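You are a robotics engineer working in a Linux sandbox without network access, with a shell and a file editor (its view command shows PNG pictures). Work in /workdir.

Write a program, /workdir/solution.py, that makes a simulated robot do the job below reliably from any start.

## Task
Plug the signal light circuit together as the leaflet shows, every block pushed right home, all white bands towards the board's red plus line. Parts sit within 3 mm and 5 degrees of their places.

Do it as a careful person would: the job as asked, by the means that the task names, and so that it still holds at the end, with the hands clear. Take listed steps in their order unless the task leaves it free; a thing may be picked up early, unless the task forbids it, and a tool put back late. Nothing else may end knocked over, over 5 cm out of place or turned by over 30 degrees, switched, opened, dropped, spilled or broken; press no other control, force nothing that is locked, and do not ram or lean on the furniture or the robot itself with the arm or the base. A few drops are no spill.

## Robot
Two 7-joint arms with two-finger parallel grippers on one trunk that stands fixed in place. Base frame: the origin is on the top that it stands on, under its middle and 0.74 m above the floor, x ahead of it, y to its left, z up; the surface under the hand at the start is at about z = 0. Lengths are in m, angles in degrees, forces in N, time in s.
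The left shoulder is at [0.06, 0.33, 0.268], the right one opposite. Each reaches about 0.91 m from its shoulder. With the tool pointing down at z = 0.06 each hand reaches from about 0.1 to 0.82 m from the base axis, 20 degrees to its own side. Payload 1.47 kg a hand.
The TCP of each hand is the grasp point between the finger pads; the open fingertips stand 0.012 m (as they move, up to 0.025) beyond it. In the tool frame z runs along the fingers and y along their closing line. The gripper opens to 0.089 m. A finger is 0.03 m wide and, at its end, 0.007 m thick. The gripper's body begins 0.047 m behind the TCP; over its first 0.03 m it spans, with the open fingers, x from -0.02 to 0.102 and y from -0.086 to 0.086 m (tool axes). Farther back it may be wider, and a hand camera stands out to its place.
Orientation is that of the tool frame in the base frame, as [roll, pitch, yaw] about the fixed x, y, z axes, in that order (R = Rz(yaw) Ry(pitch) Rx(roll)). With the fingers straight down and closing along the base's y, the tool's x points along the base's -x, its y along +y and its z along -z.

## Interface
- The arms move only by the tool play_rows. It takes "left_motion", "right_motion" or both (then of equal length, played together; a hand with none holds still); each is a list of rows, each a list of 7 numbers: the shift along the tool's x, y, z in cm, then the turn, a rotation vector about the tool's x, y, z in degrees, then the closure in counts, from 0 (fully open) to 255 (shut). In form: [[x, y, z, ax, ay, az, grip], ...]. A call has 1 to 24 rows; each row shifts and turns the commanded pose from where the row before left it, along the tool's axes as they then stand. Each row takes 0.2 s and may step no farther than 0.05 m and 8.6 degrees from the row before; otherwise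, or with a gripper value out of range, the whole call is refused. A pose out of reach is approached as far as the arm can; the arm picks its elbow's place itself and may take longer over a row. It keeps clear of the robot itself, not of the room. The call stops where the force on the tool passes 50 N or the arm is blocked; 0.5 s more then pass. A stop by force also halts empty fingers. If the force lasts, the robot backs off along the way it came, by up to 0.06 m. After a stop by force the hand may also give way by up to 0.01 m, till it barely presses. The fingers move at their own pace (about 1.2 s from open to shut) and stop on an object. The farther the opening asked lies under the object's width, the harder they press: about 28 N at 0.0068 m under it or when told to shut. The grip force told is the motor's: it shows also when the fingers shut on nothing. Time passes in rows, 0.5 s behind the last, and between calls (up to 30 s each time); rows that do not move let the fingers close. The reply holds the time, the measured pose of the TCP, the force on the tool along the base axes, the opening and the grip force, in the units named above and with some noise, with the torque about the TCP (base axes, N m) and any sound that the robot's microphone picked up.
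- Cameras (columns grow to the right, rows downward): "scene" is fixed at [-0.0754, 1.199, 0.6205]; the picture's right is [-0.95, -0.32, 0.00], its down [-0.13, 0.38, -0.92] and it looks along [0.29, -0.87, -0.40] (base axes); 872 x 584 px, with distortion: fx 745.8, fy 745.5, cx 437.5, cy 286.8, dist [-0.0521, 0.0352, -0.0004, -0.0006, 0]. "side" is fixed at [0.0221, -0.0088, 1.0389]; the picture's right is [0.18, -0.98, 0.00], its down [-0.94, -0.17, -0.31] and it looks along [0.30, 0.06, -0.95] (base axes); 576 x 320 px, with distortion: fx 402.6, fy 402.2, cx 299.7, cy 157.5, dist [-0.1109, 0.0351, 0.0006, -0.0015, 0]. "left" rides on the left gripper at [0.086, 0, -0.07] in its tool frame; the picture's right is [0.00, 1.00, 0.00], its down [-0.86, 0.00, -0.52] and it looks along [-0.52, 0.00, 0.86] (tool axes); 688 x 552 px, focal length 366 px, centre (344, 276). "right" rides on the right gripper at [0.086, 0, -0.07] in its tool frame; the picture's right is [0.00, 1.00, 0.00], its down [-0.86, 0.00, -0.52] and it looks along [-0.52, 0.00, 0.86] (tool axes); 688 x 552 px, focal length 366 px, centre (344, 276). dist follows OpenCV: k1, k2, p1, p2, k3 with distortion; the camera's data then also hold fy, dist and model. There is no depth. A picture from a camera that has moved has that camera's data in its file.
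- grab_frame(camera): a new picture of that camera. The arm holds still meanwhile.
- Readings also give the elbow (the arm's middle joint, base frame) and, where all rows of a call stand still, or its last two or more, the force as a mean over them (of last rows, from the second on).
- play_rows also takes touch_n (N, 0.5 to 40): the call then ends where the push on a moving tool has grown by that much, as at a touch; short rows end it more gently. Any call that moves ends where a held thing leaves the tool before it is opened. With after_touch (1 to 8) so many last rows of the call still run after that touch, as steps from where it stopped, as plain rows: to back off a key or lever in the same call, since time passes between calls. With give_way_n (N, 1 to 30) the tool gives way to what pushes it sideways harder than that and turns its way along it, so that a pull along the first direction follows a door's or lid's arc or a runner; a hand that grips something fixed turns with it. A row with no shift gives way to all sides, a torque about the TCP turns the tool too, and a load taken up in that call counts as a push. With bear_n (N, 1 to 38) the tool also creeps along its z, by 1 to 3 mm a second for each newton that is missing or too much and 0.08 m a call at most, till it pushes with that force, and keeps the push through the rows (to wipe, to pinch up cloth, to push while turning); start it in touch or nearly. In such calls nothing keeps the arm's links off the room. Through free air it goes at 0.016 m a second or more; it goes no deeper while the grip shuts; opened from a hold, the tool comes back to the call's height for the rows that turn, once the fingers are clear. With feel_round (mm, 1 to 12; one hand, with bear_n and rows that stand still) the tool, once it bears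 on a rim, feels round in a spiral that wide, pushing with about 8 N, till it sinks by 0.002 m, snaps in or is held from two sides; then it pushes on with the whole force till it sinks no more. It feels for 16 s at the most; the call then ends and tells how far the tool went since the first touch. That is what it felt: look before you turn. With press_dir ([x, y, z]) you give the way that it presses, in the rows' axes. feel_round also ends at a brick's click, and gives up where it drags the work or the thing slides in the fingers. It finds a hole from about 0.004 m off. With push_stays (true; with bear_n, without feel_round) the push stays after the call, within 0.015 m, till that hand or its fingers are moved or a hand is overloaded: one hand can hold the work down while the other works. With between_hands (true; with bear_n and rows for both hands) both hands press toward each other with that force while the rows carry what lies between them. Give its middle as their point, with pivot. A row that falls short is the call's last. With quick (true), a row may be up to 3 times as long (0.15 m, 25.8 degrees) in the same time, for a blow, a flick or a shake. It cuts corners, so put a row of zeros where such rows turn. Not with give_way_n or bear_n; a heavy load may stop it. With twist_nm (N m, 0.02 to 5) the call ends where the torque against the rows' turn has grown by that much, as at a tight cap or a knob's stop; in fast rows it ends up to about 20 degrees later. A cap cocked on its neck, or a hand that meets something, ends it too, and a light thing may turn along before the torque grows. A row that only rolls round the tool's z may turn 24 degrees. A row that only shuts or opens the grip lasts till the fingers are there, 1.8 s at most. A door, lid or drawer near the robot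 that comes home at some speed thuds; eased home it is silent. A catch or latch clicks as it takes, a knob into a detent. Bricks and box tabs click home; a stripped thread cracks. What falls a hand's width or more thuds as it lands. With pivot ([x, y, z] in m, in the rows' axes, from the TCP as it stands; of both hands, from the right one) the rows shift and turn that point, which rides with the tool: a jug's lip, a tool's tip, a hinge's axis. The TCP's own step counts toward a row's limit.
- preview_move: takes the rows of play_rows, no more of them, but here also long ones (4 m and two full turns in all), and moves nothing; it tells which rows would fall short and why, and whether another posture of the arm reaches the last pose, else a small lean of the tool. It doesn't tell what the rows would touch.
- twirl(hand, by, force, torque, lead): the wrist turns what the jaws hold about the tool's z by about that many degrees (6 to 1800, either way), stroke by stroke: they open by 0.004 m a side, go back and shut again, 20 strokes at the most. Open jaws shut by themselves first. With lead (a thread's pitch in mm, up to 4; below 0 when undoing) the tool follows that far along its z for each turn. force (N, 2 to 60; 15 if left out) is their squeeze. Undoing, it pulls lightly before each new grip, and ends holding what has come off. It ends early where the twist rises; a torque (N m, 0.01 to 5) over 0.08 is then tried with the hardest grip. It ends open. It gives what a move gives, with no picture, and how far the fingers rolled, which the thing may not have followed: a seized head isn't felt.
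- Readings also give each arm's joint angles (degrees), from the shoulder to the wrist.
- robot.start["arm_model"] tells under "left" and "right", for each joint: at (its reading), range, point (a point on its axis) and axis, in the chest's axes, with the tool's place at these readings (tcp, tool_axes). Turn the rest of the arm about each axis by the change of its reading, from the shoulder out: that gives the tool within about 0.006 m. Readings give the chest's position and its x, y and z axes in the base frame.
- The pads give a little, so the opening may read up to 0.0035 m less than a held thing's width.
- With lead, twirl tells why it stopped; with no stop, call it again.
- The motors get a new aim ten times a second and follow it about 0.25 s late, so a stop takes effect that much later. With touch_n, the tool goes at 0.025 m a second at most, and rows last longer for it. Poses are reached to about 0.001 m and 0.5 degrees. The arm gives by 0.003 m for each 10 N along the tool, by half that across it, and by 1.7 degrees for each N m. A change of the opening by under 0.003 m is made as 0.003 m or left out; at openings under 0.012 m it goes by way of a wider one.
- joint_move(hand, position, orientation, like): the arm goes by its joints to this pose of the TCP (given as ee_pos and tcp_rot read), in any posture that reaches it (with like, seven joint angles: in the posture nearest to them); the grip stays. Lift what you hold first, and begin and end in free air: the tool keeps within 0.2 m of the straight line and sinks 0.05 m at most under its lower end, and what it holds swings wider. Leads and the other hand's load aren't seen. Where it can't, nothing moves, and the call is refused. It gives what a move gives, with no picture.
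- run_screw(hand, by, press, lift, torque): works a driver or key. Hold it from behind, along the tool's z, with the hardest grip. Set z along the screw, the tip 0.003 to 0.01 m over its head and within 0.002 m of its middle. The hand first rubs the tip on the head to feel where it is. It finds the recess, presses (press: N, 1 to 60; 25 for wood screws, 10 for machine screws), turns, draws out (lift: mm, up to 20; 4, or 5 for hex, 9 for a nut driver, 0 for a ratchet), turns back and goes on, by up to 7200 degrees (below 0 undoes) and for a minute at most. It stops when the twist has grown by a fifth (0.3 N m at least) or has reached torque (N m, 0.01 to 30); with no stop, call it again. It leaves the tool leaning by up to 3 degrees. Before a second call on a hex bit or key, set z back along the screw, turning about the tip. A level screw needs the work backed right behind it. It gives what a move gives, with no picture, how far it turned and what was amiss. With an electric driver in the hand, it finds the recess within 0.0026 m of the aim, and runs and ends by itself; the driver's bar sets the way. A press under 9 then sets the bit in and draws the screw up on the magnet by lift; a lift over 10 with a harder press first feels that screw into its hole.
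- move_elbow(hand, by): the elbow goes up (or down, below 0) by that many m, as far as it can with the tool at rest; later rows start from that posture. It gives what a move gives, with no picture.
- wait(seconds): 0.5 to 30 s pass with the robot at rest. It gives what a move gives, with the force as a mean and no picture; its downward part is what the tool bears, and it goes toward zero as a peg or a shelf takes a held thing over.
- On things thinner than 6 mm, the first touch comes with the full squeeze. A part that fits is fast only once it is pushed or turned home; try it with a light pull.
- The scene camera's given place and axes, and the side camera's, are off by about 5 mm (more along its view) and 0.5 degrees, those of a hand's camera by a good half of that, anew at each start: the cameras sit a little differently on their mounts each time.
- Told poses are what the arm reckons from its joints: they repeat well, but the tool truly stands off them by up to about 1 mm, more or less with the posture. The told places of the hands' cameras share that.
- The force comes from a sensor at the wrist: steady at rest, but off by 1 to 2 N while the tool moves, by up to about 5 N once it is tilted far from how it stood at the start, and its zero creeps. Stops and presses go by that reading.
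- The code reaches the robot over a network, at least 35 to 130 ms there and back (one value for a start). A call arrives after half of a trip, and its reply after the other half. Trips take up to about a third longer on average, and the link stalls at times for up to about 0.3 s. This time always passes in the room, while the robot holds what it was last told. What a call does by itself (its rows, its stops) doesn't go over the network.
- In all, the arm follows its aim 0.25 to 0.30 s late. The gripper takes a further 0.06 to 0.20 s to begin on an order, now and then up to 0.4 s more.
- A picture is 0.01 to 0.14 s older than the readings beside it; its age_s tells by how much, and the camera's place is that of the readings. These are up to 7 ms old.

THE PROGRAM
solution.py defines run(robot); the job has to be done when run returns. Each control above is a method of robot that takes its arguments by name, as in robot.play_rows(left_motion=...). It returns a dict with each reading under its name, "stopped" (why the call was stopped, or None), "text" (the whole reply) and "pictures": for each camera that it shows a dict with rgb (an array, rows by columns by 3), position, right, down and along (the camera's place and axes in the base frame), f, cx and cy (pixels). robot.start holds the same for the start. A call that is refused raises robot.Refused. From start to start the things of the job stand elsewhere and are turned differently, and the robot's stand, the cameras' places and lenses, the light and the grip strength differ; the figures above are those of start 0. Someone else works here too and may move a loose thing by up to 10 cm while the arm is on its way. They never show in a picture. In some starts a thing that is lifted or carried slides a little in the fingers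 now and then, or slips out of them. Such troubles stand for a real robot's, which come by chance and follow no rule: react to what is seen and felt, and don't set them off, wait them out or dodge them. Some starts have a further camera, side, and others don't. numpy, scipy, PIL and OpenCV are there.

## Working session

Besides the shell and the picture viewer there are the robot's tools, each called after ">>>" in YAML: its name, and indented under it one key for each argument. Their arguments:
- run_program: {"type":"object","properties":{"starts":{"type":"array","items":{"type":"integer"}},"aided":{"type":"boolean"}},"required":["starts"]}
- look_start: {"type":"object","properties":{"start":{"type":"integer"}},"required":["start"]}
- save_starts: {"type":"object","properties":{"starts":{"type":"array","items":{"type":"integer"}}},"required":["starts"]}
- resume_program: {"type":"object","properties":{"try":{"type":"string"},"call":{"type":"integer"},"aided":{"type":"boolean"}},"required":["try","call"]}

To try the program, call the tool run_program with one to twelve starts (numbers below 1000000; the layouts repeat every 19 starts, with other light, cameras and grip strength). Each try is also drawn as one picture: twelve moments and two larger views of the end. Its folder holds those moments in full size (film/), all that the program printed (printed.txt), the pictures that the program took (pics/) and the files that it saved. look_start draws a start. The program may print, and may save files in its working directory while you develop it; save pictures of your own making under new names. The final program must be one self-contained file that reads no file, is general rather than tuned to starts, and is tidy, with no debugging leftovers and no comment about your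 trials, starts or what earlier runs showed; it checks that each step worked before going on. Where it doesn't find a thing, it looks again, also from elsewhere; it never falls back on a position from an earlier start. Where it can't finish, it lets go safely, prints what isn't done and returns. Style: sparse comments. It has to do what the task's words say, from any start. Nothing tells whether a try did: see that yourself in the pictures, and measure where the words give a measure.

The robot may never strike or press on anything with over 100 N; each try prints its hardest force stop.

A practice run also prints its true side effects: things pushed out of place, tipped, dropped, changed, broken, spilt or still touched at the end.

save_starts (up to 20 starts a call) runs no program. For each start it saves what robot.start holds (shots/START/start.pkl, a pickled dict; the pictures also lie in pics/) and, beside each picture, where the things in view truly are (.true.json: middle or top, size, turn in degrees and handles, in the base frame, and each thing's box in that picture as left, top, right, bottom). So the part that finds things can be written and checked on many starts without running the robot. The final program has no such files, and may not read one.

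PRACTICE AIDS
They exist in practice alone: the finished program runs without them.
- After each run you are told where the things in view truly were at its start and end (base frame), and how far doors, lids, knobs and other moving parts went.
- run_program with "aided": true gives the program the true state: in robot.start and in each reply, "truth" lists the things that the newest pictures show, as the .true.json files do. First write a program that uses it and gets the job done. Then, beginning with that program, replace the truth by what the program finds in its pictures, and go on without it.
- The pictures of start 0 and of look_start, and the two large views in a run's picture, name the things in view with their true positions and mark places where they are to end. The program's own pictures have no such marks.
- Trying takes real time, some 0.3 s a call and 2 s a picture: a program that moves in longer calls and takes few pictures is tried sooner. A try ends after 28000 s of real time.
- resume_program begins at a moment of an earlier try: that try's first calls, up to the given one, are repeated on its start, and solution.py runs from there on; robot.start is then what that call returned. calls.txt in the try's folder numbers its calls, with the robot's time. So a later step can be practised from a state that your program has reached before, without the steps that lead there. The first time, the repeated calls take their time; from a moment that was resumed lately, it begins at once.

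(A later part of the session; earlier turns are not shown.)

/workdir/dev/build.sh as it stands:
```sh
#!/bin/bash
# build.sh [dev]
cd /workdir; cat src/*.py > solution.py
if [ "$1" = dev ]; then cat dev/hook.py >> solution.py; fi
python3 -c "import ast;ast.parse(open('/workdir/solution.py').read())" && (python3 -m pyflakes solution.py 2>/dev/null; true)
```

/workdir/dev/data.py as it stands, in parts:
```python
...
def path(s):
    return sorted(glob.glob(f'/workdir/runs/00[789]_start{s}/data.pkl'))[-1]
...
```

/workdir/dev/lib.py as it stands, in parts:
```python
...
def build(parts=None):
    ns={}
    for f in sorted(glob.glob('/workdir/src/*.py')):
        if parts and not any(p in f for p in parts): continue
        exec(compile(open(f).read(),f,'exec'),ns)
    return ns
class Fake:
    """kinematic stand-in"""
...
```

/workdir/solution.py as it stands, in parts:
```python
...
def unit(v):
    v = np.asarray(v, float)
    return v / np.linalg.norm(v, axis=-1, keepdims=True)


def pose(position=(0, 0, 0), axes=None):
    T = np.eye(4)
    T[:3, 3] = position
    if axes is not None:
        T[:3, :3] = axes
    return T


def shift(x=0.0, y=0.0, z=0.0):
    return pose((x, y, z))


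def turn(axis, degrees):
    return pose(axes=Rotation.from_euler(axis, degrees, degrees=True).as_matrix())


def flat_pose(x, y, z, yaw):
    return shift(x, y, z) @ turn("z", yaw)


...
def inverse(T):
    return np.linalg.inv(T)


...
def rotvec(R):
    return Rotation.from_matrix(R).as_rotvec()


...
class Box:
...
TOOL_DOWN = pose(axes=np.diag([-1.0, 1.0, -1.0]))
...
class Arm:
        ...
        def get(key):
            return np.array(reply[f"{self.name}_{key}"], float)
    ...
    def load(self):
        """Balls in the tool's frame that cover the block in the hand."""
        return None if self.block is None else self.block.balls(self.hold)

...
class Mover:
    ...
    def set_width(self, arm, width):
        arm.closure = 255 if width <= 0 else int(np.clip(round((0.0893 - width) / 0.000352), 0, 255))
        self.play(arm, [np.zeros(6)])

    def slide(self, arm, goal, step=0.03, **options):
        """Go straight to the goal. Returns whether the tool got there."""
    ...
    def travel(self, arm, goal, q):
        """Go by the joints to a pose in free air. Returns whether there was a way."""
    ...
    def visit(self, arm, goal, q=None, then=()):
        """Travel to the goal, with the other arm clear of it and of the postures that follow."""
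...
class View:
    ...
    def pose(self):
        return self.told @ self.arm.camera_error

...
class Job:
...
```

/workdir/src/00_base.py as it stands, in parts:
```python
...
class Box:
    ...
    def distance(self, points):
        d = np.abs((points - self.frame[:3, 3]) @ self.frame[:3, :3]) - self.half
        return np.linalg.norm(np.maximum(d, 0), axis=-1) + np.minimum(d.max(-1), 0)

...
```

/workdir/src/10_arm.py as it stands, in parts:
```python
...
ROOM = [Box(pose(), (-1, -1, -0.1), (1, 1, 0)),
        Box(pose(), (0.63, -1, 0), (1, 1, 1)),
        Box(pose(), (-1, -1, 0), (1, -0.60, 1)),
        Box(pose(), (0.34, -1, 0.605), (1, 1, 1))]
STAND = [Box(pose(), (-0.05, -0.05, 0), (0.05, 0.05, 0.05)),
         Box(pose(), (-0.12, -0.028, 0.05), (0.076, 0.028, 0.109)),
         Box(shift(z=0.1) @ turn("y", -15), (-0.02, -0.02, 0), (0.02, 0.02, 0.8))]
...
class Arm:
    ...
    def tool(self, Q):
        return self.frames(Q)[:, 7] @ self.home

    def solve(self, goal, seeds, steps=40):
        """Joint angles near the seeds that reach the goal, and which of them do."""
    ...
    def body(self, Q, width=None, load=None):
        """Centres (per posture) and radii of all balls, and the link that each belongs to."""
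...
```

View /workdir/runs/015_start0/film.png

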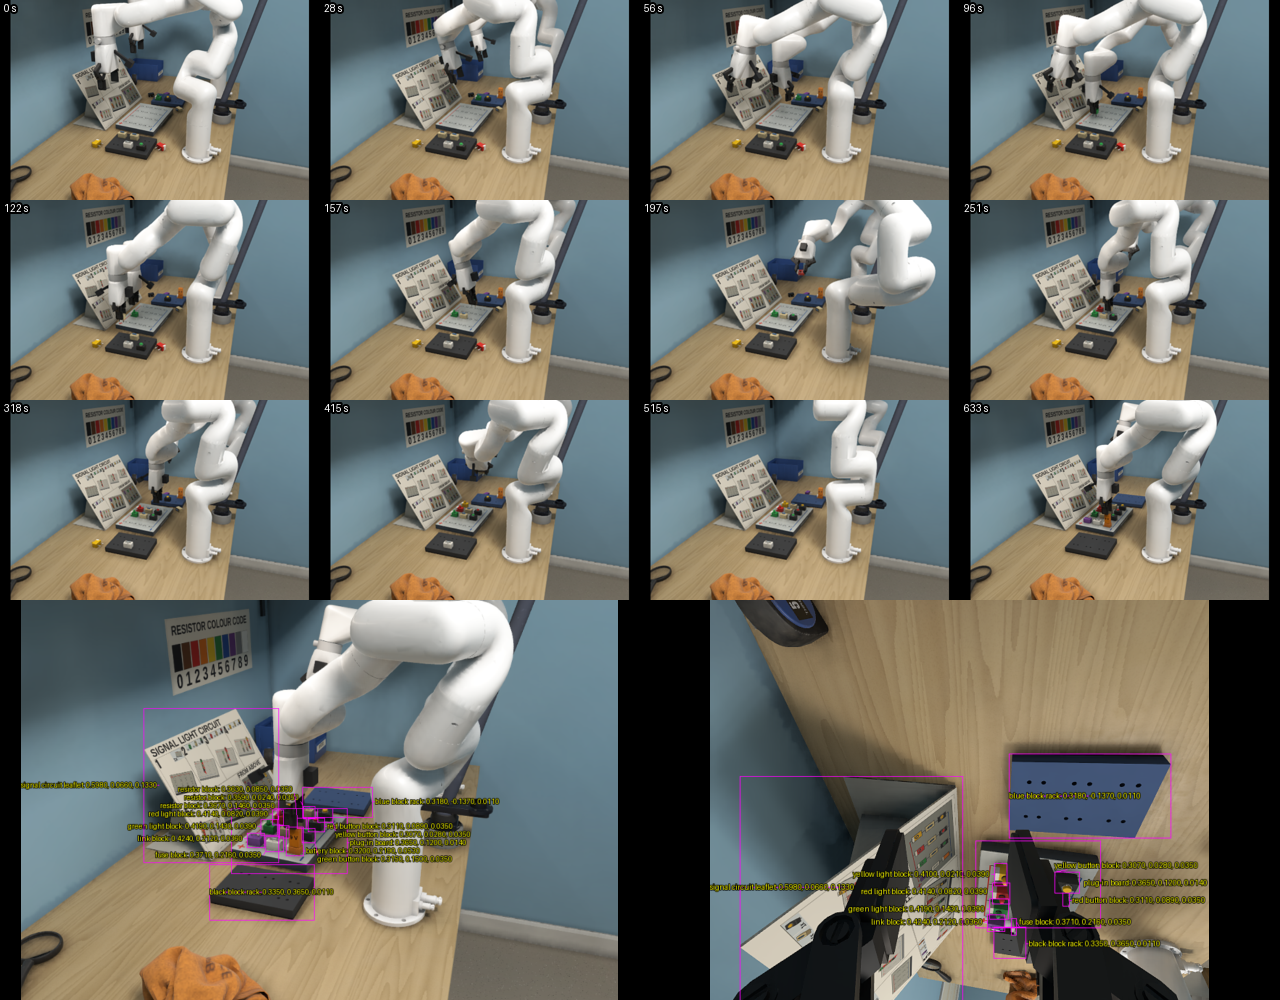

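```bash
cd /workdir && grep -v '  joint\|  rows' runs/015_start0/log.txt | cut -c1-150 | grep -v do_step | head -150
```

```text
   2    2.6 survey green light
  47   66.1  board 0 True [-0.1 -0.1  0.   0.   0.   0. ]
  47   66.1 take right green light plug c0.6 at [ 0.3753 -0.1033  0.033 ]
  51   80.2  again 14 green light True [ 0.1  0.6  0.   0.   0.  -0.2] e0.63 b0.91 m0.90 s1.00
  57   89.6 plug right 
  60   92.6  hold right [15] [0.  0.  0.2 0.  0.  0. ] e0.52 b0.80 m0.79 s0.66
  60   92.6  board 15 True [ 0.3  0.5  0.   0.   0.  -0. ]
  63   98.5 push_home right  
  69  105.7  home [16] green light True z-1.0 e0.56 b0.94 m0.92 s0.96
  69  105.7 take left resistor plug c0.6 at [0.392  0.3334 0.033 ]
  73  113.0  again 17 resistor True [-0.6 -1.1  0.   0.   0.   1. ] e0.70 b0.76 m0.61 s1.00
  79  122.2 plug left 
  84  128.0  hold left [18] [ 0.  -0.   0.9 -0.   0.  -0. ] e0.42 b0.63 m0.48 s0.68
  84  128.0  board 18 True [-0.6 -0.2  0.   0.   0.   0.1]
  88  135.0 push_home left  
  94  142.0  home [19] resistor True z-1.9 e0.52 b0.77 m0.62 s0.96
  94  142.0 take left green button plug c0.8 at [0.2755 0.3965 0.033 ]
  98  146.4  again 20 green button True [-0.2 -2.6  0.   0.   0.  -0.6] e0.35 b0.83 m0.94 s0.98
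 102  154.0 plug left 
 105  156.9  hold left [21] [ 0.   0.   2.1 -0.   0.  -0. ] e0.28 b0.80 m0.41 s0.73
 105  156.9  board 21 True [-0.2 -0.2  0.   0.   0.   0. ]
 109  163.6 push_home left  
 116  172.2  home [22] green button True z-0.9 e0.55 b0.88 m0.95 s0.98
 116  172.2 take right red light pass c2.7 at [0.2113 0.3371 0.0105]
 123  183.3  again 23 red light True [ 0.  -0.9 -0.4 -0.3  0.  -0. ] e0.53 b0.86 m0.86 s1.00
 128  193.0 hand_over right 
 136  202.4  hold right [24, 25] [-0.6 -0.   1.3 -0.   0.8 -0. ] e0.37 b0.85 m0.84 s1.49
 146  216.3  hold left [26, 27] [-0.  -0.3 -0.1 -2.2 -0.  -0. ] e0.45 b0.73 m0.72 s1.29
 146  216.3 plug left 
 149  219.5  hold left [28] [ 0.  0.  0. -0.  0. -0.] e0.34 b0.46 m0.46 s0.67
 149  219.5  board 28 True [ 0.  -0.1  0.   0.   0.  -0.1]
 152  225.5 push_home left  
 158  232.3  home [29] red light True z0.9 e0.57 b0.86 m0.85 s1.00
 158  232.3 take left resistor plug c0.6 at [0.3341 0.3334 0.033 ]
 162  236.6  again 30 resistor True [-0.4 -1.1  0.   0.   0.   0.2] e0.71 b0.80 m0.62 s1.00
 166  244.4 plug left 
 169  247.0  hold left [31] [ 0.  -0.   2.3 -0.   0.   0. ] e0.30 b0.61 m0.50 s0.68
 169  247.0  board 31 True [0.  0.2 0.  0.  0.  0. ]
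 173  253.7 push_home left  
 180  262.2  home [32] resistor True z-0.9 e0.48 b0.74 m0.62 s1.00
 180  262.2 take right red button pass c1.8 at [ 0.4524 -0.1888  0.0105]
 184  269.1  again 33 red button True [ 0.  -0.6  0.2 -0.9  0.  -0. ] e0.53 b0.91 m0.79 s1.00
 188  278.1 hand_over right 
 196  289.8  hold right [34, 35] [ 0.6 -0.  -1.4 -0.  -4.6 -0. ] e0.49 b0.65 m0.78 s1.57
 205  303.4  hold left [36, 37] [ 0.   0.4  1.   1.2 -0.  -0. ] e0.38 b0.86 m0.75 s1.41
 205  303.4 plug left 
 208  306.8  hold left [38] [-0.  -0.  -0.3  0.   0.   0. ] e0.31 b0.83 m0.25 s0.71
 208  306.8  board 38 True [ 0.  -0.1  0.   0.   0.  -0.1]
 210  311.8 push_home left  
 216  318.8  home [39] red button True z-1.2 e0.61 b0.86 m0.95 s0.96
 216  318.8 take left yellow light pass c2.1 at [0.4827 0.4017 0.0105]
 220  325.1  again 40 yellow light True [ 0.   0.2 -0.1  0.4  0.   0. ] e0.51 b0.90 m0.90 s1.00
 226  335.5 hand_over left 
 234  345.6  hold left [41, 42] [-0.5  0.   0.7 -0.   1.1  0. ] e0.44 b0.69 m0.68 s1.58
 245  360.1  hold right [43, 44] [ 0.   0.2  0.3 -1.  -0.   0. ] e0.43 b0.69 m0.69 s1.28
 245  360.1 plug right 
 249  366.5  hold right [45] [-0.  -0.  -0.1 -0.  -0.  -0. ] e0.44 b0.83 m0.82 s0.66
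 249  366.5  board 45 True [0.4 0.2 0.  0.  0.  0. ]
 251  371.5 push_home right  
 257  378.2  home [46] yellow light True z-1.1 e0.63 b0.90 m0.89 s0.96
 257  378.2 take left resistor pass c1.8 at [ 0.2318 -0.0377  0.0105]
 262  386.6  again 47 resistor True [ 0.   0.4 -0.2  0.4  0.  -0. ] e0.53 b0.86 m0.40 s1.00
 266  395.6 hand_over left 
 273  406.3  hold left [48, 49] [ 0.2 -0.   0.6 -0.  -0.7  0. ] e0.38 b0.84 m0.61 s1.57
 284  420.8  hold right [50, 51] [-0.  -0.2  0.1  1.   0.  -0. ] e0.37 b0.69 m0.59 s1.39
 284  420.8 plug right 
 288  425.7  hold right [52] [ 0.   0.   0.6 -0.   0.  -0. ] e0.35 b0.67 m0.57 s0.69
 288  425.7  board 52 True [ 0.3 -0.1  0.   0.   0.  -0. ]
 292  432.3 push_home right  
 298  439.3  home [53] resistor True z-1.1 e0.57 b0.83 m0.68 s0.96
 298  439.3 take right yellow button plug c0.4 at [ 0.3179 -0.104   0.033 ]
 302  443.5  again 54 yellow button True [-1.   0.2  0.   0.   0.  -0.8] e0.47 b0.61 m0.94 s1.00
 306  451.3 plug right 
 309  454.4  hold right [55] [-0.   0.   1.5 -0.   0.  -0. ] e0.46 b0.76 m0.48 s0.71
 309  454.4  board 55 True [-0.2 -0.1  0.   0.   0.  -0. ]
 314  463.8 inspect right
 320  469.8  hold right [56, 57] [ 0.   0.3 -1.2 -0.6  0.  -0. ] e0.44 b0.91 m0.21 s1.39
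 320  469.8 plug right 
 324  476.1  hold right [58] [ 0.  -0.   0.7  0.   0.   0. ] e0.61 b0.76 m0.65 s0.69
 324  476.1  board 58 True [-0.1  0.1  0.   0.   0.  -0. ]
 328  482.7 push_home right  
 334  489.9  home [59] yellow button True z-1.6 e0.57 b0.86 m0.93 s0.96
 334  489.9 drag left link None c0.2 at [ 0.3611 -0.2211  0.0105]
 339  499.6  again 60 link True [ 0.   0.3 -0.4 -0.5  0.   0. ] e0.48 b0.95 m0.94 s1.00
 345  510.4  again 61 link True [ 0.  -0.9  1.1  1.3  0.  -0. ] e0.36 b0.95 m0.95 s1.00
 345  510.4 take right link pass c1.9 at [ 0.3622 -0.2498  0.0105]
 352  520.9  again 62 link True [ 0.   0.1  0.3 -0.1  0.   0. ] e0.47 b0.92 m0.91 s1.00
 358  532.3 hand_over right 
 366  545.0  hold right [63, 64] [ 0.5 -0.   1.1  0.  -0.1 -0. ] e0.39 b0.83 m0.82 s1.58
 375  557.8  hold left [65, 66] [-0.   0.  -1.6 -1.1 -0.  -0. ] e0.39 b0.81 m0.81 s1.37
 375  557.8 plug left 
 378  561.2  hold left [67] [ 0.  -0.  -0.3  0.  -0.  -0. ] e0.39 b0.75 m0.74 s0.69
 378  561.2  board 67 True [-0.2 -0.2  0.   0.   0.   0.1]
 382  567.7 push_home left  
 388  574.5  home [68] link True z-1.8 e0.57 b0.96 m0.95 s0.96
 388  574.5 take left fuse plug c0.6 at [0.3343 0.3974 0.033 ]
 392  578.5  again 69 fuse True [-0.9 -0.6  0.   0.   0.   1. ] e0.69 b0.77 m0.77 s1.00
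 396  586.3 plug left 
 399  588.9  hold left [70] [-0.   0.  -0.4 -0.  -0.   0. ] e0.19 b0.60 m0.59 s0.68
 399  588.9  board 70 True [-0.1  0.1  0.   0.   0.   0.1]
 403  595.5 push_home left  
 409  602.3  home [71] fuse True z-2.3 e0.54 b0.76 m0.75 s0.95
 409  602.3 take left battery plug c1.2 at [ 0.2608 -0.1695  0.031 ]
 414  609.4  again 72 battery True [-0.4 -0.2  0.   0.   0.   0. ] e0.54 b0.52 m0.94 s1.00
 418  618.0 plug left 
 421  621.1  hold left [73] [-0.   0.  -0.3  0.  -0.  -0. ] e0.53 b0.95 m0.94 s0.55
 421  621.1  board 73 True [0.3 0.1 0.  0.  0.  0. ]
 423  626.1 push_home left  
 429  632.7  home [74] battery False z-2.3 e0.49 b0.02 m0.95 s0.97
 429  632.7 END real 937
```

```bash
cd /workdir && grep -v '  joint\|  rows' runs/015_start3/log.txt | cut -c1-170 | head -70
```

```text
   2    2.4 do_step green light 
   2    2.4 survey green light
  47   64.4  board 0 True [-0. -0.  0.  0.  0.  0.]
  47   64.4 take right green light plug c0.6 at [ 0.3959 -0.2279  0.033 ]
  51   78.0  again 14 green light True [ 0.1  0.4  0.   0.   0.  -0. ] e0.63 b0.89 m0.88 s1.00
  57   87.2 plug right 
  60   90.4  hold right [15] [ 0.  -0.   1.1 -0.  -0.  -0. ] e0.46 b0.42 m0.42 s0.69
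  60   90.4  board 15 True [-0.3 -0.1  0.   0.   0.  -0.1]
  63   98.0 inspect right
  69  104.4  hold right [16, 17] [-0.   0.   0.7 -0.8 -0.  -0. ] e0.41 b0.71 m0.70 s1.27
  69  104.4 plug right 
  73  109.1  hold right [18] [-0.  0. -0. -0.  0. -0.] e0.50 b0.39 m0.39 s0.66
  73  109.1  board 18 True [-0.1  0.   0.   0.   0.   0. ]
  75  114.3 push_home right  
  82  122.9  home [19] green light True z0.1 e0.63 b0.89 m0.87 s1.00
  82  122.9 do_step resistor 
  82  122.9 take left resistor plug c0.5 at [0.4039 0.1792 0.033 ]
  87  130.4  again 20 resistor True [ 0.1 -0.6  0.   0.   0.   0.3] e0.73 b0.81 m0.59 s1.00
  93  139.5 plug left 
  96  142.0  hold left [21] [-0.  -0.   1.6  0.  -0.  -0. ] e0.34 b0.69 m0.57 s0.69
  96  142.0  board 21 True [0.3 0.3 0.  0.  0.  0.1]
 100  148.5 push_home left  
 106  155.0  home [22] resistor True z-1.8 e0.49 b0.82 m0.61 s0.96
 106  155.0 do_step green button 
 106  155.0 take right green button pass c2.7 at [0.1684 0.2689 0.0105]
 110  161.3 REFUSED joint_move it found no way there; nothing moved
 114  170.2  again 23 green button True [ 0.  -0.5 -0.   0.3  0.   0. ] e0.51 b0.90 m0.82 s1.00
 116  174.5 TROUBLE take the right hand did not get to its goal
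 116  174.5 recover
 118  178.8 survey green button
 149  218.0  board 24 True [-1.8 -0.1  0.   0.   0.  -0.1]
 149  218.0 take right green button pass c2.6 at [0.1682 0.2686 0.0105]
 153  233.8 REFUSED joint_move it found no way there; nothing moved
 156  238.6 REFUSED joint_move it found no way there; nothing moved
 157  238.6 REFUSED joint_move it found no way there; nothing moved
 159  240.9 REFUSED joint_move it found no way there; nothing moved
 160  240.9 REFUSED joint_move it found no way there; nothing moved
 162  244.0 REFUSED joint_move it found no way there; nothing moved
 164  246.7 REFUSED joint_move it found no way there; nothing moved
 166  248.1 REFUSED joint_move it found no way there; nothing moved
 166  248.1 TROUBLE take the right arm found no way
 166  248.1 recover
 167  249.1 drag right green button None c0.7 at [0.1682 0.2686 0.0105]
 169  251.7 REFUSED joint_move it found no way there; nothing moved
 171  252.9 REFUSED joint_move it found no way there; nothing moved
 172  252.9 REFUSED joint_move it found no way there; nothing moved
 174  254.8 REFUSED joint_move it found no way there; nothing moved
 175  254.8 REFUSED joint_move it found no way there; nothing moved
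 177  256.1 REFUSED joint_move it found no way there; nothing moved
 178  256.1 REFUSED joint_move it found no way there; nothing moved
 180  257.4 REFUSED joint_move it found no way there; nothing moved
 180  257.4 TROUBLE drag the right arm found no way
 180  257.4 recover
 181  258.5 drag right green button None c0.8 at [0.1682 0.2686 0.0105]
 185  265.9  again 32 green button True [ 0.  -0.3  0.7  0.3  0.   0. ] e0.42 b0.86 m0.77 s1.00
 186  266.8 TROUBLE drag the right hand did not get to its goal
 186  266.8 recover
 187  267.9 survey green button
 215  303.2  board 33 True [-0.6  0.   0.   0.   0.  -0.1]
 215  303.2 drag right green button None c0.9 at [0.1686 0.2688 0.0105]
 218  316.7 TROUBLE drag the left arm was stopped on its way
 218  316.7 recover
 219  317.7 survey green button
 245  347.1  board 41 True [ 1.5  0.1  0.   0.   0.  -0. ]
 245  347.1 drag right green button None c0.5 at [0.1683 0.2689 0.0105]
 251  362.9  again 49 green button True [ 0.  -0.3  0.9 -0.5  0.  -0. ] e0.57 b0.80 m0.50 s0.76
 252  367.2 TROUBLE drag the right hand did not get to its goal
 252  367.2 recover
 254  371.6 survey green button
 283  405.5  board 50 True [ 1.7  0.   0.   0.   0.  -0. ]
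```

```bash
cd /workdir && awk '$1>=106 && $1<=118 || $1>=149 && $1<=168 || $1>=181 && $1<=187 || $1>=215 && $1<=219 || $1>=245 && $1<=254' runs/015_start3/log.txt | cut -c1-420
```

```text
 106  155.0  home [22] resistor True z-1.8 e0.49 b0.82 m0.61 s0.96
 106  155.0 do_step green button 
 106  155.0 take right green button pass c2.7 at [0.1684 0.2689 0.0105]
 107  156.6   rows right 1 [0. 0. 0. 0. 0. 0.] 117 {} -> [0.4314, -0.2341, 0.2602] [0.0, 0.1, 0.1] 0.0481 
 108  158.2   joint left [0.232 0.006 0.414] [ 48 -30  14 117  -1  81  53] off 2.0 0.0288 
 109  161.3   joint left [0.049 0.202 0.805] [ 44 -67   9  92   5  73  51] off 111.0 0.0288 
 110  161.3 REFUSED joint_move it found no way there; nothing moved
 111  164.5   joint left [0.207 0.102 0.594] [ 43 -54  13 113  -7  79  17] off 1.0 0.0288 
 112  169.2   joint right [0.174 0.273 0.126] [  74   45    3   68    7   80 -144] off 3.0 0.0481 
 114  170.2  again 23 green button True [ 0.  -0.5 -0.   0.3  0.   0. ] e0.51 b0.90 m0.82 s1.00
 115  173.7   rows right 3 [-1.72  0.05  6.43  0.07  0.   -0.27] 117 {'touch_n': 6} -> [0.1733, 0.2738, 0.0599] [0.2, 0.2, 0.0] 0.0481 
 116  174.5   rows right 4 [ 0. -0.  3.  0.  0.  0.] 117 {'touch_n': 6} -> [0.1735, 0.2735, 0.0587] [0.0, 0.3, 0.3] 0.0481 right hand out of reach, approached as far as the arm can: row 1 (row 1: the arm would meet the robot's body; short by 0.007 m and 0.0 degrees)
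 116  174.5 TROUBLE take the right hand did not get to its goal
 116  174.5 recover
 118  178.8   rows right 7 [ 1.74 -0.01 -6.52  0.    0.    0.  ] 117 {'touch_n': 25} -> [0.1734, 0.2731, 0.1268] [0.0, 0.4, 0.1] 0.0481 
 118  178.8 survey green button
 149  218.0  board 24 True [-1.8 -0.1  0.   0.   0.  -0.1]
 149  218.0 take right green button pass c2.6 at [0.1682 0.2686 0.0105]
 150  227.4   rows right 1 [0. 0. 0. 0. 0. 0.] 117 {} -> [0.415, -0.1007, 0.2201] [-0.1, 0.1, 0.1] 0.0477 
 151  229.3   joint left [0.251 0.113 0.26 ] [  50  -36   -3  143    2   75 -150] off 1.0 0.0884 
 152  233.8   joint left [0.219 0.263 0.616] [  43  -72  -12  116    4   83 -154] off 174.0 0.0884 
 153  233.8 REFUSED joint_move it found no way there; nothing moved
 154  236.6   joint left [0.172 0.157 0.973] [ 35 -47  -2  98 -62  -8   3] off 2.0 0.0884 
 155  238.6   joint left [0.189 0.072 0.783] [ 43 -53  10 106  -1  47   3] off 1.0 0.0884 
 156  238.6 REFUSED joint_move it found no way there; nothing moved
 157  238.6 REFUSED joint_move it found no way there; nothing moved
 158  240.9   joint left [0.251 0.11  0.741] [ 44 -43   2  90   1  74   3] off 1.0 0.0884 
 159  240.9 REFUSED joint_move it found no way there; nothing moved
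 160  240.9 REFUSED joint_move it found no way there; nothing moved
 161  244.0   joint left [0.147 0.291 0.838] [ 43 -72  -1 103  -9  54   3] off 111.0 0.0884 
 162  244.0 REFUSED joint_move it found no way there; nothing moved
 163  246.7   joint left [0.119 0.338 0.894] [ 44 -67  -7  90   8  57 -44] off 26.0 0.0884 
 164  246.7 REFUSED joint_move it found no way there; nothing moved
 165  248.1   joint left [0.184 0.4   0.878] [ 42 -64 -15  86   6  63 -59] off 0.0 0.0884 
 166  248.1 REFUSED joint_move it found no way there; nothing moved
 166  248.1 TROUBLE take the right arm found no way
 166  248.1 recover
 167  249.1 drag right green button None c0.7 at [0.1682 0.2686 0.0105]
 168  251.7   rows right 1 [0. 0. 0. 0. 0. 0.] 255 {} -> [0.4145, -0.0998, 0.2203] [-0.2, 0.1, 0.1] 0.0 
 181  258.5 drag right green button None c0.8 at [0.1682 0.2686 0.0105]
 182  260.2   rows right 1 [0. 0. 0. 0. 0. 0.] 255 {} -> [0.4147, -0.1001, 0.2201] [-0.1, 0.2, 0.2] 0.0 
 183  264.8   joint right [0.168 0.269 0.125] [80 32  0 90  0 58 41] off 1.0 0.0 
 185  265.9  again 32 green button True [ 0.  -0.3  0.7  0.3  0.   0. ] e0.42 b0.86 m0.77 s1.00
 186  266.8   rows right 3 [ 0.07 -0.03  7.44 -0.    0.   -0.3 ] 255 {'touch_n': 6} -> [0.1685, 0.2686, 0.1227] [-0.1, 0.0, 0.3] 0.0 right hand out of reach, approached as far as the arm can: row 1 (row 1: the arm would meet the other arm; short by 0.023 m and 0.0 degrees)
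 186  266.8 TROUBLE drag the right hand did not get to its goal
 186  266.8 recover
 187  267.9 survey green button
 215  303.2  board 33 True [-0.6  0.   0.   0.   0.  -0.1]
 215  303.2 drag right green button None c0.9 at [0.1686 0.2688 0.0105]
 216  311.8   rows right 1 [0. 0. 0. 0. 0. 0.] 255 {} -> [0.4149, -0.1009, 0.22] [-0.2, 0.3, 0.0] 0.0 
 217  314.1   joint left [0.249 0.145 0.281] [  33  -33   15  136   -2   88 -166] off 0.0 0.0884 
 218  316.7   joint left [0.261 0.333 0.658] [  38  -71  -16  112   -2   76 -154] off 63.0 0.0888 stops so far: 1 | stopped (left hand): the arm was blocked (hand on something outside); the commanded pose is now the measured one
 218  316.7 TROUBLE drag the left arm was stopped on its way
 218  316.7 recover
 219  317.7 survey green button
 245  347.1  board 41 True [ 1.5  0.1  0.   0.   0.  -0. ]
 245  347.1 drag right green button None c0.5 at [0.1683 0.2689 0.0105]
 246  356.3   rows right 1 [0. 0. 0. 0. 0. 0.] 255 {} -> [0.4155, -0.1005, 0.2196] [0.0, 0.5, 0.2] 0.0 stops so far: 1
 247  358.2   joint left [0.223 0.103 0.388] [  42  -34   13  120   -1   97 -155] off 2.0 0.0884 stops so far: 1
 248  360.3   joint left [0.158 0.161 0.588] [  45  -47   11   96   -4  109 -154] off 1.0 0.0884 stops so far: 1
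 249  361.8   joint right [0.162 0.264 0.126] [  75   42    2   73    8   77 -144] off 3.0 0.0 stops so far: 1
 251  362.9  again 49 green button True [ 0.  -0.3  0.9 -0.5  0.  -0. ] e0.57 b0.80 m0.50 s0.76
 252  367.2   rows right 3 [-1.97  0.03  7.01 -0.12 -0.    0.45] 255 {'touch_n': 6} -> [0.1621, 0.2646, 0.056] [0.2, 0.8, 0.3] 0.0 right hand out of reach, approached as far as the arm can: row 3 (row 3: the arm would meet the robot's body; short by 0.003 m and 0.0 degrees) | stops so far: 1
 252  367.2 TROUBLE drag the right hand did not get to its goal
 252  367.2 recover
 254  371.6   rows right 8 [ 1.83  0.01 -6.78  0.    0.    0.  ] 255 {'touch_n': 25} -> [0.1624, 0.2642, 0.1271] [0.0, 0.4, 0.2] 0.0 stops so far: 1
 254  371.6 survey green button
```

View /workdir/runs/015_start3/film.png

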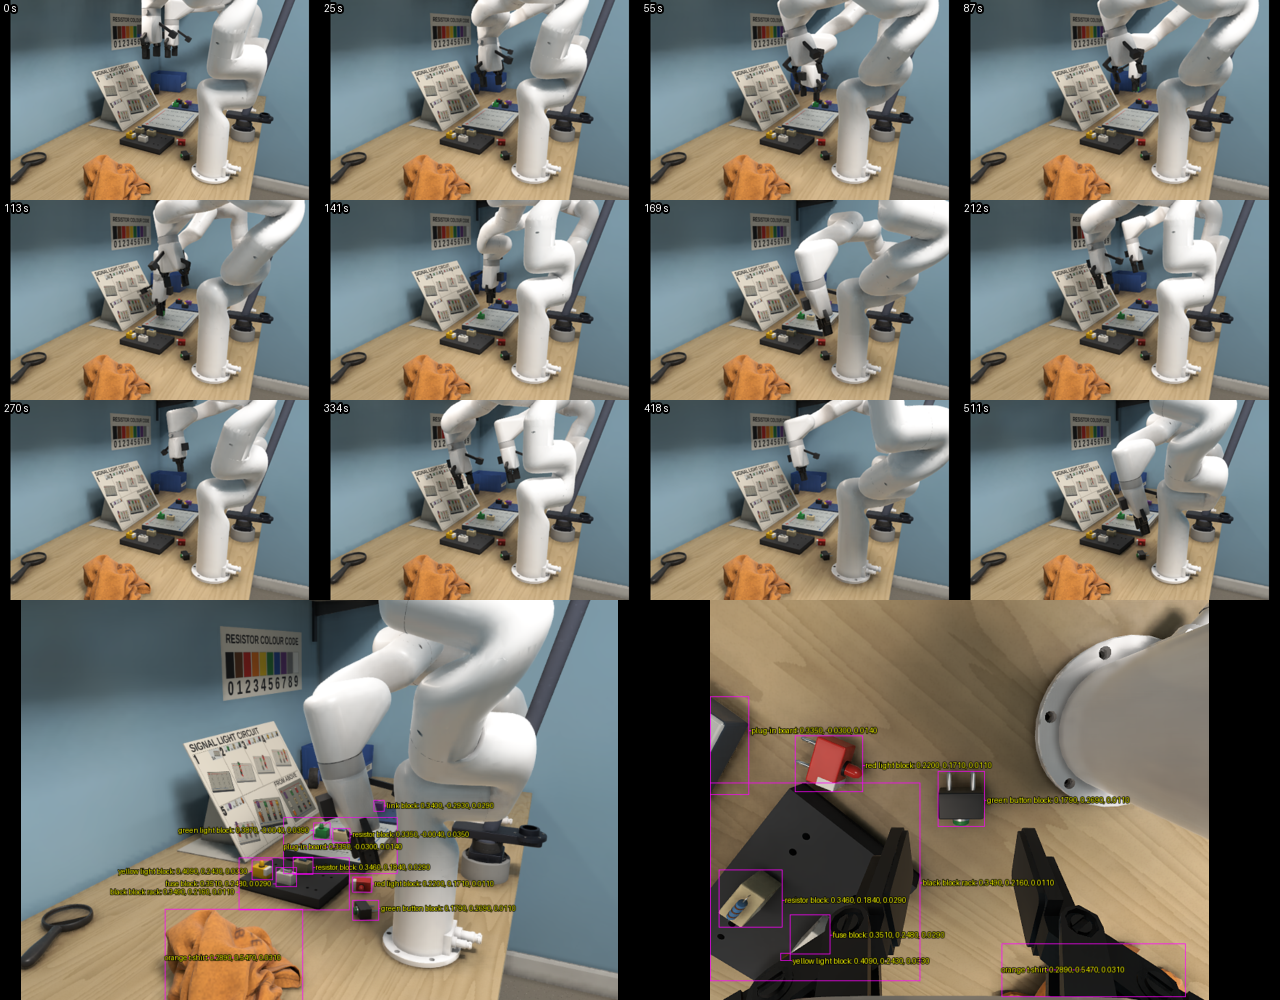

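```bash
cd /workdir && cat > dev/t_self.py <<'EOF'
import sys; sys.path.insert(0,'/workdir/dev')
from lib import *
ns=build(); globals().update(ns)
f=Fake(3,ns); A=f.arms
np.set_printoptions(precision=3,suppress=True,linewidth=200)
def near(a,q,wa,b,p,wb,pos=None):
    q=np.radians(q)[None]
    if pos is not None:
        T=a.tool(q)[0]; T[:3,3]=pos; q,_=a.solve(T,q)
    c,r,l=a.body(q,wa); c2,r2,l2=b.body(np.radians(p)[None],wb)
    d=np.linalg.norm(c[0][:,None]-c2[0][None],axis=2)-r[:,None]-r2
    d[l==0]=9
    for k in np.argsort(d.ravel())[:3]:
        i,j=divmod(k,len(r2)); print('   ball',i,'link',l[i],c[0][i],r[i],'vs',j,'link',l2[j],c2[0][j],'gap %.3f'%d[i,j])
    for n,box in enumerate(STAND):
        g=box.distance(c[0])-r; i=g.argmin(); print('   stand',n,'ball',i,'link',l[i],c[0][i],'gap %.3f'%g[i])
    g=ROOM[3].distance(c[0])-r; print('   shelf %.3f'%g.min())
L,R=A['left'],A['right']
print('116'); near(R,[74,45,3,68,7,80,-144],0.048,L,[43,-54,13,113,-7,79,17],0.029,[0.1735,0.2735,0.0587])
print('186'); near(R,[80,32,0,90,0,58,41],0.0,L,[42,-64,-15,86,6,63,-59],0.088,[0.1685,0.2686,0.1227])
print('252'); near(R,[75,42,2,73,8,77,-144],0.0,L,[45,-47,11,96,-4,109,-154],0.088,[0.1621,0.2646,0.056])
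for n,q in (('109',[44,-67,9,92,5,73,51]),('152',[43,-72,-12,116,4,83,-154]),('161',[43,-72,-1,103,-9,54,3]),('163 off26',[44,-67,-7,90,8,57,-44]),('218',[38,-71,-16,112,-2,76,-154]),('ok111',[43,-54,13,113,-7,79,17]),('ok165',[42,-64,-15,86,6,63,-59]),('ok155',[43,-53,10,106,-1,47,3])):
    print(n); near(L,q,0.088,R,[25,5,13,93,0,80,-140],0.048)
print(np.degrees(L.limits))
EOF
OMP_NUM_THREADS=1 python3 dev/t_self.py; grep -h 'REFUSED\|out of reach' runs/01[45]*/log.txt | cut -c1-60 | wc -l; awk '/  joint/{for(i=1;i<=NF;i++) if($i=="off" && $(i+1)>6) print FILENAME, $0}' runs/01[45]*/log.txt | cut -c1-150
```

```text
116
   ball 44 link 7 [0.147 0.329 0.108] 0.017 vs 2 link 0 [0.06  0.33  0.118] gap 0.022
   ball 44 link 7 [0.147 0.329 0.108] 0.017 vs 1 link 0 [0.06  0.33  0.078] gap 0.027
   ball 45 link 7 [0.171 0.307 0.128] 0.033 vs 2 link 0 [0.06  0.33  0.118] gap 0.033
   stand 0 ball 27 link 7 [0.117 0.23  0.163] gap 0.203
   stand 1 ball 27 link 7 [0.117 0.23  0.163] gap 0.193
   stand 2 ball 14 link 3 [ 0.128 -0.081  0.416] gap 0.145
   shelf 0.141
186
   ball 37 link 7 [0.151 0.29  0.195] 0.033 vs 4 link 0 [0.06  0.33  0.198] gap 0.019
   ball 38 link 7 [0.157 0.283 0.245] 0.04 vs 5 link 1 [0.06  0.33  0.268] gap 0.021
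   ball 36 link 7 [0.141 0.302 0.173] 0.017 vs 3 link 0 [0.06  0.33  0.158] gap 0.022
   stand 0 ball 0 link 0 [ 0.06  -0.33   0.038] gap 0.232
   stand 1 ball 29 link 7 [0.135 0.242 0.223] gap 0.222
   stand 2 ball 18 link 4 [0.121 0.009 0.488] gap 0.151
   shelf 0.130
252
   ball 45 link 7 [0.16  0.297 0.125] 0.033 vs 2 link 0 [0.06  0.33  0.118] gap 0.024
   ball 44 link 7 [0.146 0.307 0.105] 0.017 vs 2 link 0 [0.06  0.33  0.118] gap 0.025
   ball 44 link 7 [0.146 0.307 0.105] 0.017 vs 1 link 0 [0.06  0.33  0.078] gap 0.028
   stand 0 ball 27 link 7 [0.105 0.22  0.159] gap 0.189
   stand 1 ball 27 link 7 [0.105 0.22  0.159] gap 0.180
   stand 2 ball 14 link 3 [ 0.12  -0.089  0.432] gap 0.145
   shelf 0.138
109
   ball 7 link 2 [-0.006  0.262  0.268] 0.047 vs 7 link 2 [ 0.02  -0.244  0.268] gap 0.412
   ball 7 link 2 [-0.006  0.262  0.268] 0.047 vs 8 link 2 [ 0.025 -0.242  0.328] gap 0.414
   ball 5 link 1 [0.06  0.33  0.268] 0.05 vs 27 link 7 [ 0.366 -0.016  0.421] gap 0.417
   stand 0 ball 0 link 0 [0.06  0.33  0.038] gap 0.232
   stand 1 ball 7 link 2 [-0.006  0.262  0.268] gap 0.236
   stand 2 ball 7 link 2 [-0.006  0.262  0.268] gap 0.195
   shelf 0.255
152
   ball 31 link 7 [0.214 0.228 0.646] 0.01 vs 24 link 6 [ 0.431 -0.049  0.587] gap 0.304
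   ball 31 link 7 [0.214 0.228 0.646] 0.01 vs 25 link 6 [ 0.461 -0.026  0.588] gap 0.306
   ball 31 link 7 [0.214 0.228 0.646] 0.01 vs 23 link 5 [ 0.401 -0.072  0.585] gap 0.308
   stand 0 ball 0 link 0 [0.06  0.33  0.038] gap 0.232
   stand 1 ball 7 link 2 [-0.005  0.261  0.268] gap 0.235
   stand 2 ball 7 link 2 [-0.005  0.261  0.268] gap 0.194
   shelf 0.085
161
   ball 7 link 2 [-0.005  0.261  0.268] 0.047 vs 7 link 2 [ 0.02  -0.244  0.268] gap 0.411
   ball 7 link 2 [-0.005  0.261  0.268] 0.047 vs 8 link 2 [ 0.025 -0.242  0.328] gap 0.413
   ball 5 link 1 [0.06  0.33  0.268] 0.05 vs 27 link 7 [ 0.366 -0.016  0.421] gap 0.417
   stand 0 ball 0 link 0 [0.06  0.33  0.038] gap 0.232
   stand 1 ball 7 link 2 [-0.005  0.261  0.268] gap 0.235
   stand 2 ball 7 link 2 [-0.005  0.261  0.268] gap 0.194
   shelf 0.152
163 off26
   ball 7 link 2 [-0.006  0.262  0.268] 0.047 vs 7 link 2 [ 0.02  -0.244  0.268] gap 0.412
   ball 7 link 2 [-0.006  0.262  0.268] 0.047 vs 8 link 2 [ 0.025 -0.242  0.328] gap 0.414
   ball 5 link 1 [0.06  0.33  0.268] 0.05 vs 27 link 7 [ 0.366 -0.016  0.421] gap 0.417
   stand 0 ball 0 link 0 [0.06  0.33  0.038] gap 0.232
   stand 1 ball 7 link 2 [-0.006  0.262  0.268] gap 0.236
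   stand 2 ball 7 link 2 [-0.006  0.262  0.268] gap 0.195
   shelf 0.173
218
   ball 39 link 7 [0.247 0.293 0.682] 0.01 vs 25 link 6 [ 0.461 -0.026  0.588] gap 0.342
   ball 31 link 7 [0.258 0.298 0.692] 0.01 vs 25 link 6 [ 0.461 -0.026  0.588] gap 0.343
   ball 39 link 7 [0.247 0.293 0.682] 0.01 vs 24 link 6 [ 0.431 -0.049  0.587] gap 0.347
   stand 0 ball 0 link 0 [0.06  0.33  0.038] gap 0.232
   stand 1 ball 7 link 2 [0.002 0.255 0.268] gap 0.230
   stand 2 ball 7 link 2 [0.002 0.255 0.268] gap 0.189
   shelf 0.049
ok111
   ball 41 link 7 [0.187 0.054 0.589] 0.01 vs 19 link 4 [ 0.266 -0.178  0.609] gap 0.188
   ball 41 link 7 [0.187 0.054 0.589] 0.01 vs 23 link 5 [ 0.401 -0.072  0.585] gap 0.197
   ball 42 link 7 [0.176 0.06  0.602] 0.01 vs 19 link 4 [ 0.266 -0.178  0.609] gap 0.197
   stand 0 ball 0 link 0 [0.06  0.33  0.038] gap 0.232
   stand 1 ball 7 link 2 [-0.005  0.261  0.268] gap 0.235
   stand 2 ball 7 link 2 [-0.005  0.261  0.268] gap 0.194
   shelf 0.088
ok165
   ball 7 link 2 [-0.004  0.259  0.268] 0.047 vs 7 link 2 [ 0.02  -0.244  0.268] gap 0.410
   ball 7 link 2 [-0.004  0.259  0.268] 0.047 vs 8 link 2 [ 0.025 -0.242  0.328] gap 0.411
   ball 5 link 1 [0.06  0.33  0.268] 0.05 vs 27 link 7 [ 0.366 -0.016  0.421] gap 0.417
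   stand 0 ball 0 link 0 [0.06  0.33  0.038] gap 0.232
   stand 1 ball 7 link 2 [-0.004  0.259  0.268] gap 0.234
   stand 2 ball 7 link 2 [-0.004  0.259  0.268] gap 0.193
   shelf 0.119
ok155
   ball 33 link 7 [0.161 0.035 0.766] 0.01 vs 19 link 4 [ 0.266 -0.178  0.609] gap 0.228
   ball 41 link 7 [0.161 0.032 0.782] 0.01 vs 19 link 4 [ 0.266 -0.178  0.609] gap 0.234
   ball 33 link 7 [0.161 0.035 0.766] 0.01 vs 18 link 4 [ 0.227 -0.208  0.616] gap 0.237
   stand 0 ball 0 link 0 [0.06  0.33  0.038] gap 0.232
   stand 1 ball 7 link 2 [-0.005  0.261  0.268] gap 0.235
   stand 2 ball 7 link 2 [-0.005  0.261  0.268] gap 0.194
   shelf 0.096
[[-175.  175.]
 [-116.  118.]
 [-175.  175.]
 [  -3.  181.]
 [-175.  175.]
 [ -95.  178.]
 [-175.  175.]]
22
runs/014_start0/log.txt   13   19.8   joint left [0.415 0.1   0.22 ] [  36    2   -7  114    8   77 -154] off 10.0 0.0887 
runs/014_start0/log.txt   26   34.7   joint right [ 0.415 -0.1    0.22 ] [  35    2   -7  114    8   77 -154] off 9.0 0.0887 
runs/014_start0/log.txt   99  153.5   joint left [0.415 0.1   0.22 ] [  36    2   -7  114    8   77 -154] off 10.0 0.0209 
runs/014_start0/log.txt  114  171.1   joint right [ 0.415 -0.1    0.22 ] [  35    2   -7  114    8   77 -154] off 9.0 0.0887 
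runs/014_start0/log.txt  133  203.8   joint left [0.415 0.1   0.22 ] [  36    2   -7  114    8   77 -154] off 9.0 0.0887 
runs/014_start0/log.txt  147  217.5   joint right [ 0.415 -0.1    0.22 ] [  35    2   -7  114    8   77 -154] off 9.0 0.0887 
runs/014_start0/log.txt  179  269.1   joint left [0.415 0.1   0.22 ] [  36    2   -7  114    8   77 -154] off 12.0 0.0209 
runs/014_start0/log.txt  192  284.3   joint right [ 0.415 -0.1    0.22 ] [  35    2   -7  114    8   77 -154] off 8.0 0.0887 
runs/014_start0/log.txt  212  316.0   joint left [0.415 0.1   0.22 ] [  36    2   -7  114    8   77 -154] off 8.0 0.0209 
runs/014_start0/log.txt  225  331.5   joint right [ 0.415 -0.1    0.22 ] [  35    2   -7  114    8   77 -154] off 7.0 0.0887 
runs/014_start0/log.txt  247  372.9   joint left [0.415 0.1   0.22 ] [  36    2   -7  114    8   77 -154] off 10.0 0.0209 
runs/014_start0/log.txt  260  385.9   joint right [ 0.415 -0.1    0.22 ] [  35    2   -7  114    8   77 -154] off 8.0 0.0887 
runs/014_start0/log.txt  282  420.7   joint left [0.415 0.1   0.22 ] [  36    2   -7  114    8   77 -154] off 10.0 0.0209 
runs/014_start0/log.txt  295  433.4   joint right [ 0.415 -0.1    0.22 ] [  35    2   -7  114    8   77 -154] off 9.0 0.0887 
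runs/014_start3/log.txt   12   13.3   joint left [0.416 0.1   0.22 ] [  35    2   -6  114    8   77 -154] off 7.0 0.0888 
runs/014_start3/log.txt   25   28.3   joint right [ 0.415 -0.1    0.22 ] [  36    2   -7  114    8   77 -154] off 7.0 0.0888 
runs/014_start3/log.txt   74  113.3   joint left [0.416 0.1   0.22 ] [  35    2   -6  114    8   77 -154] off 7.0 0.0888 
runs/014_start3/log.txt   87  129.8   joint right [ 0.415 -0.1    0.22 ] [  36    2   -7  114    8   77 -154] off 12.0 0.0208 
runs/014_start3/log.txt  109  166.1   joint left [0.416 0.1   0.22 ] [  35    2   -6  114    8   77 -154] off 7.0 0.0888 
runs/014_start3/log.txt  122  182.1   joint right [ 0.415 -0.1    0.22 ] [  36    2   -7  114    8   77 -154] off 12.0 0.0208 
runs/014_start3/log.txt  142  217.7   joint left [0.416 0.1   0.22 ] [  35    2   -6  114    8   77 -154] off 11.0 0.0888 
runs/014_start3/log.txt  155  234.0   joint right [ 0.415 -0.1    0.22 ] [  36    2   -7  114    8   77 -154] off 7.0 0.0208 
runs/014_start3/log.txt  171  270.2   joint left [ 0.387 -0.004  0.125] [  46    7    0  126    0   46 -134] off 7.0 0.0328 
runs/014_start3/log.txt  185  285.2   joint left [0.416 0.1   0.22 ] [  35    2   -6  114    8   77 -154] off 9.0 0.0884 
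runs/014_start3/log.txt  199  303.0   joint right [ 0.415 -0.1    0.22 ] [  36    2   -7  114    8   77 -154] off 7.0 0.0888 
runs/014_start3/log.txt  257  386.9   joint left [0.416 0.1   0.22 ] [  35    2   -6  114    8   77 -154] off 9.0 0.0884 
runs/014_start3/log.txt  271  401.5   joint right [ 0.415 -0.1    0.22 ] [  36    2   -7  114    8   77 -154] off 10.0 0.0888 
runs/014_start3/log.txt  289  433.5   joint right [ 0.186 -0.017  0.226] [  55   -3   18  120   -7   90 -149] off 11.0 0.0888 
runs/015_start0/log.txt   13   19.7   joint left [0.415 0.1   0.22 ] [  36    2   -7  114    8   77 -154] off 10.0 0.0887 
runs/015_start0/log.txt   26   33.0   joint right [ 0.415 -0.1    0.22 ] [  35    2   -7  114    8   77 -154] off 7.0 0.0887 
runs/015_start0/log.txt  218  324.0   joint left [0.483 0.402 0.125] [ -3   1  -7 134   0  45 166] off 7.0 0.0481 
runs/015_start0/log.txt  307  453.3   joint right [0.306 0.028 0.141] [ 55   0   0 132   0  48  59] off 10.0 0.0212 
runs/015_start0/log.txt  336  494.8   joint right [ 0.046 -0.01   0.738] [  44  -49   25   92    3   70 -120] off 31.0 0.0288 
runs/015_start3/log.txt   12   13.3   joint left [0.416 0.1   0.22 ] [  35    2   -6  114    8   77 -154] off 11.0 0.0888 
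runs/015_start3/log.txt   25   27.7   joint right [ 0.415 -0.1    0.22 ] [  36    2   -7  114    8   77 -154] off 8.0 0.0888 
runs/015_start3/log.txt   32   39.4   joint left [ 0.313 -0.027  0.145] [ 55   0   0 131   0  48  55] off 8.0 0.0888 
runs/015_start3/log.txt   42   58.9   joint right [ 0.313 -0.027  0.145] [ 50  -8   0 140   0  48  50] off 7.0 0.0888 
runs/015_start3/log.txt   94  140.9   joint left [ 0.336 -0.004  0.142] [ 50   0   0 132   0  48  50] off 15.0 0.0208 
runs/015_start3/log.txt  109  161.3   joint left [0.049 0.202 0.805] [ 44 -67   9  92   5  73  51] off 111.0 0.0288 
runs/015_start3/log.txt  132  199.8   joint left [0.416 0.1   0.22 ] [  35    2   -6  114    8   77 -154] off 9.0 0.0884 
runs/015_start3/log.txt  152  233.8   joint left [0.219 0.263 0.616] [  43  -72  -12  116    4   83 -154] off 174.0 0.0884 
runs/015_start3/log.txt  161  244.0   joint left [0.147 0.291 0.838] [ 43 -72  -1 103  -9  54   3] off 111.0 0.0884 
runs/015_start3/log.txt  163  246.7   joint left [0.119 0.338 0.894] [ 44 -67  -7  90   8  57 -44] off 26.0 0.0884 
runs/015_start3/log.txt  199  283.1   joint left [0.416 0.1   0.22 ] [  35    2   -6  114    8   77 -154] off 9.0 0.0884 
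runs/015_start3/log.txt  213  302.2   joint right [ 0.415 -0.1    0.22 ] [  36    2   -7  114    8   77 -154] off 9.0 0.0888 
runs/015_start3/log.txt  218  316.7   joint left [0.261 0.333 0.658] [  38  -71  -16  112   -2   76 -154] off 63.0 0.0888 stops so far: 1 | stopped (l
runs/015_start3/log.txt  229  329.8   joint left [0.416 0.1   0.22 ] [  35    2   -6  114    8   77 -154] off 8.0 0.0884 stops so far: 1
runs/015_start3/log.txt  243  346.0   joint right [ 0.415 -0.1    0.22 ] [  36    2   -7  114    8   77 -154] off 8.0 0.0884 stops so far: 1
runs/015_start3/log.txt  266  387.5   joint left [0.416 0.1   0.22 ] [  35    2   -6  114    8   77 -154] off 7.0 0.0884 stops so far: 1
runs/015_start3/log.txt  281  404.5   joint right [ 0.415 -0.1    0.22 ] [  36    2   -7  114    8   77 -154] off 10.0 0.0884 stops so far: 1
runs/015_start3/log.txt  319  471.9   joint left [0.416 0.1   0.22 ] [  35    2   -6  114    8   77 -154] off 8.0 0.0884 stops so far: 1
runs/015_start3/log.txt  338  497.9   joint left [0.008 0.021 0.718] [  45  -57   25   99    9   66 -154] off 29.0 0.0884 stops so far: 1
```

```bash
cd /workdir && cat > dev/p_self.py <<'EOF'

import pickle
def run(robot):
    job = Job(robot); m = job.mover
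    for arm in job.arms:
        x, _, z = arm.aim[:3, 3]
        m.slide(arm, shift(min(-0.03, 0.33 - x), 0, min(-0.01, 0.25 - z)) @ arm.aim, 0.04)
    m.obstacles = lambda: [Box(shift(0.50) @ turn("y", 30), (0, -1, 0), (0.2, 1, 0.31))]
    L, R = m.arms['left'], m.arms['right']
    out = []
    def rows_to(a, b, grip):
        D = inverse(a) @ b
        return [*(100 * D[:3, 3]), *np.degrees(rotvec(D[:3, :3])), grip]
    q = np.radians([-60, -20, 0, 120, 0, 80, 0]); m.travel(L, L.tool(q[None])[0], q)
    q = np.radians([-150, -10, 0, 110, 0, 80, 0]); print(m.travel(L, L.tool(q[None])[0], q), np.degrees(L.q))
    first = True
    for name, centre, way, r0, r1 in (('foot', (0.06, 0.33), unit([0.85, -0.53]), 0.21, 0.075), ('stand', (0, 0), unit([1, 0]), 0.25, 0.09), ('stand', (0, 0), unit([1, -1]), 0.23, 0.07)):
        head = math.degrees(math.atan2(way[1], way[0]))
        for yaw in (0, 45, 90, 135, 180, -135, -90, -45):
            T0 = flat_pose(*(centre + way * r0), 0.15, head + yaw) @ TOOL_DOWN
            try: m.visit(R, T0)
            except NoWay: print('no way', name, yaw); continue
            for width in (0.0, 0.048):
                m.set_width(R, width)
                for z, lean in ((0.03, 0), (0.03, 25), (0.06, 0)):
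                    Rl = flat_pose(0, 0, 0, head) @ turn('y', lean) @ turn('z', yaw) @ TOOL_DOWN
                    Ts = [pose((*(centre + way * r), z)) @ Rl for r in np.linspace(r0, r1, 22)]
                    rows = [rows_to(a, b, R.closure) for a, b in zip([R.aim] + Ts, Ts)]
                    rep = robot.preview_move(right_motion=[[float(v) for v in r] for r in rows])
                    if first: print(rep.keys(), rep['text']); first = False
                    out.append(dict(name=name, yaw=yaw, width=R.width, z=z, lean=lean, Ts=Ts, q=R.q, ql=L.q, text=rep['text']))
    pickle.dump(out, open('probe.pkl', 'wb'))
EOF
dev/build.sh; cat dev/p_self.py >> solution.py
cat > dev/t_feet.py <<'EOF'
import json,numpy as np
for s in range(19):
    th=json.load(open(f'/workdir/shots/{s}/pics/000_scene.true.json'))['things']
    try: th+=json.load(open(f'/workdir/shots/{s}/pics/000_side.true.json'))['things']
    except Exception: pass
    out=set()
    for t in th:
        if 'block' in t['name'] and 'rack' not in t['name']:
            p=np.array(t.get('middle')); d=np.hypot(p[0]-0.06,abs(p[1])-0.33); e=np.hypot(*p[:2])
            if d<0.16 or e<0.2: out.add((t['name'],round(p[0],3),round(p[1],3),round(d,3),round(e,3)))
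    print(s,[tuple(map(str,o)) for o in out])
EOF
python3 dev/t_feet.py | tr -d "'"
```

```text
Traceback (most recent call last):
  File "/workdir/dev/t_feet.py", line 9, in <module>
    p=np.array(t.get('middle')); d=np.hypot(p[0]-0.06,abs(p[1])-0.33); e=np.hypot(*p[:2])
                                            ~^^^
IndexError: too many indices for array: array is 0-dimensional, but 1 were indexed
```

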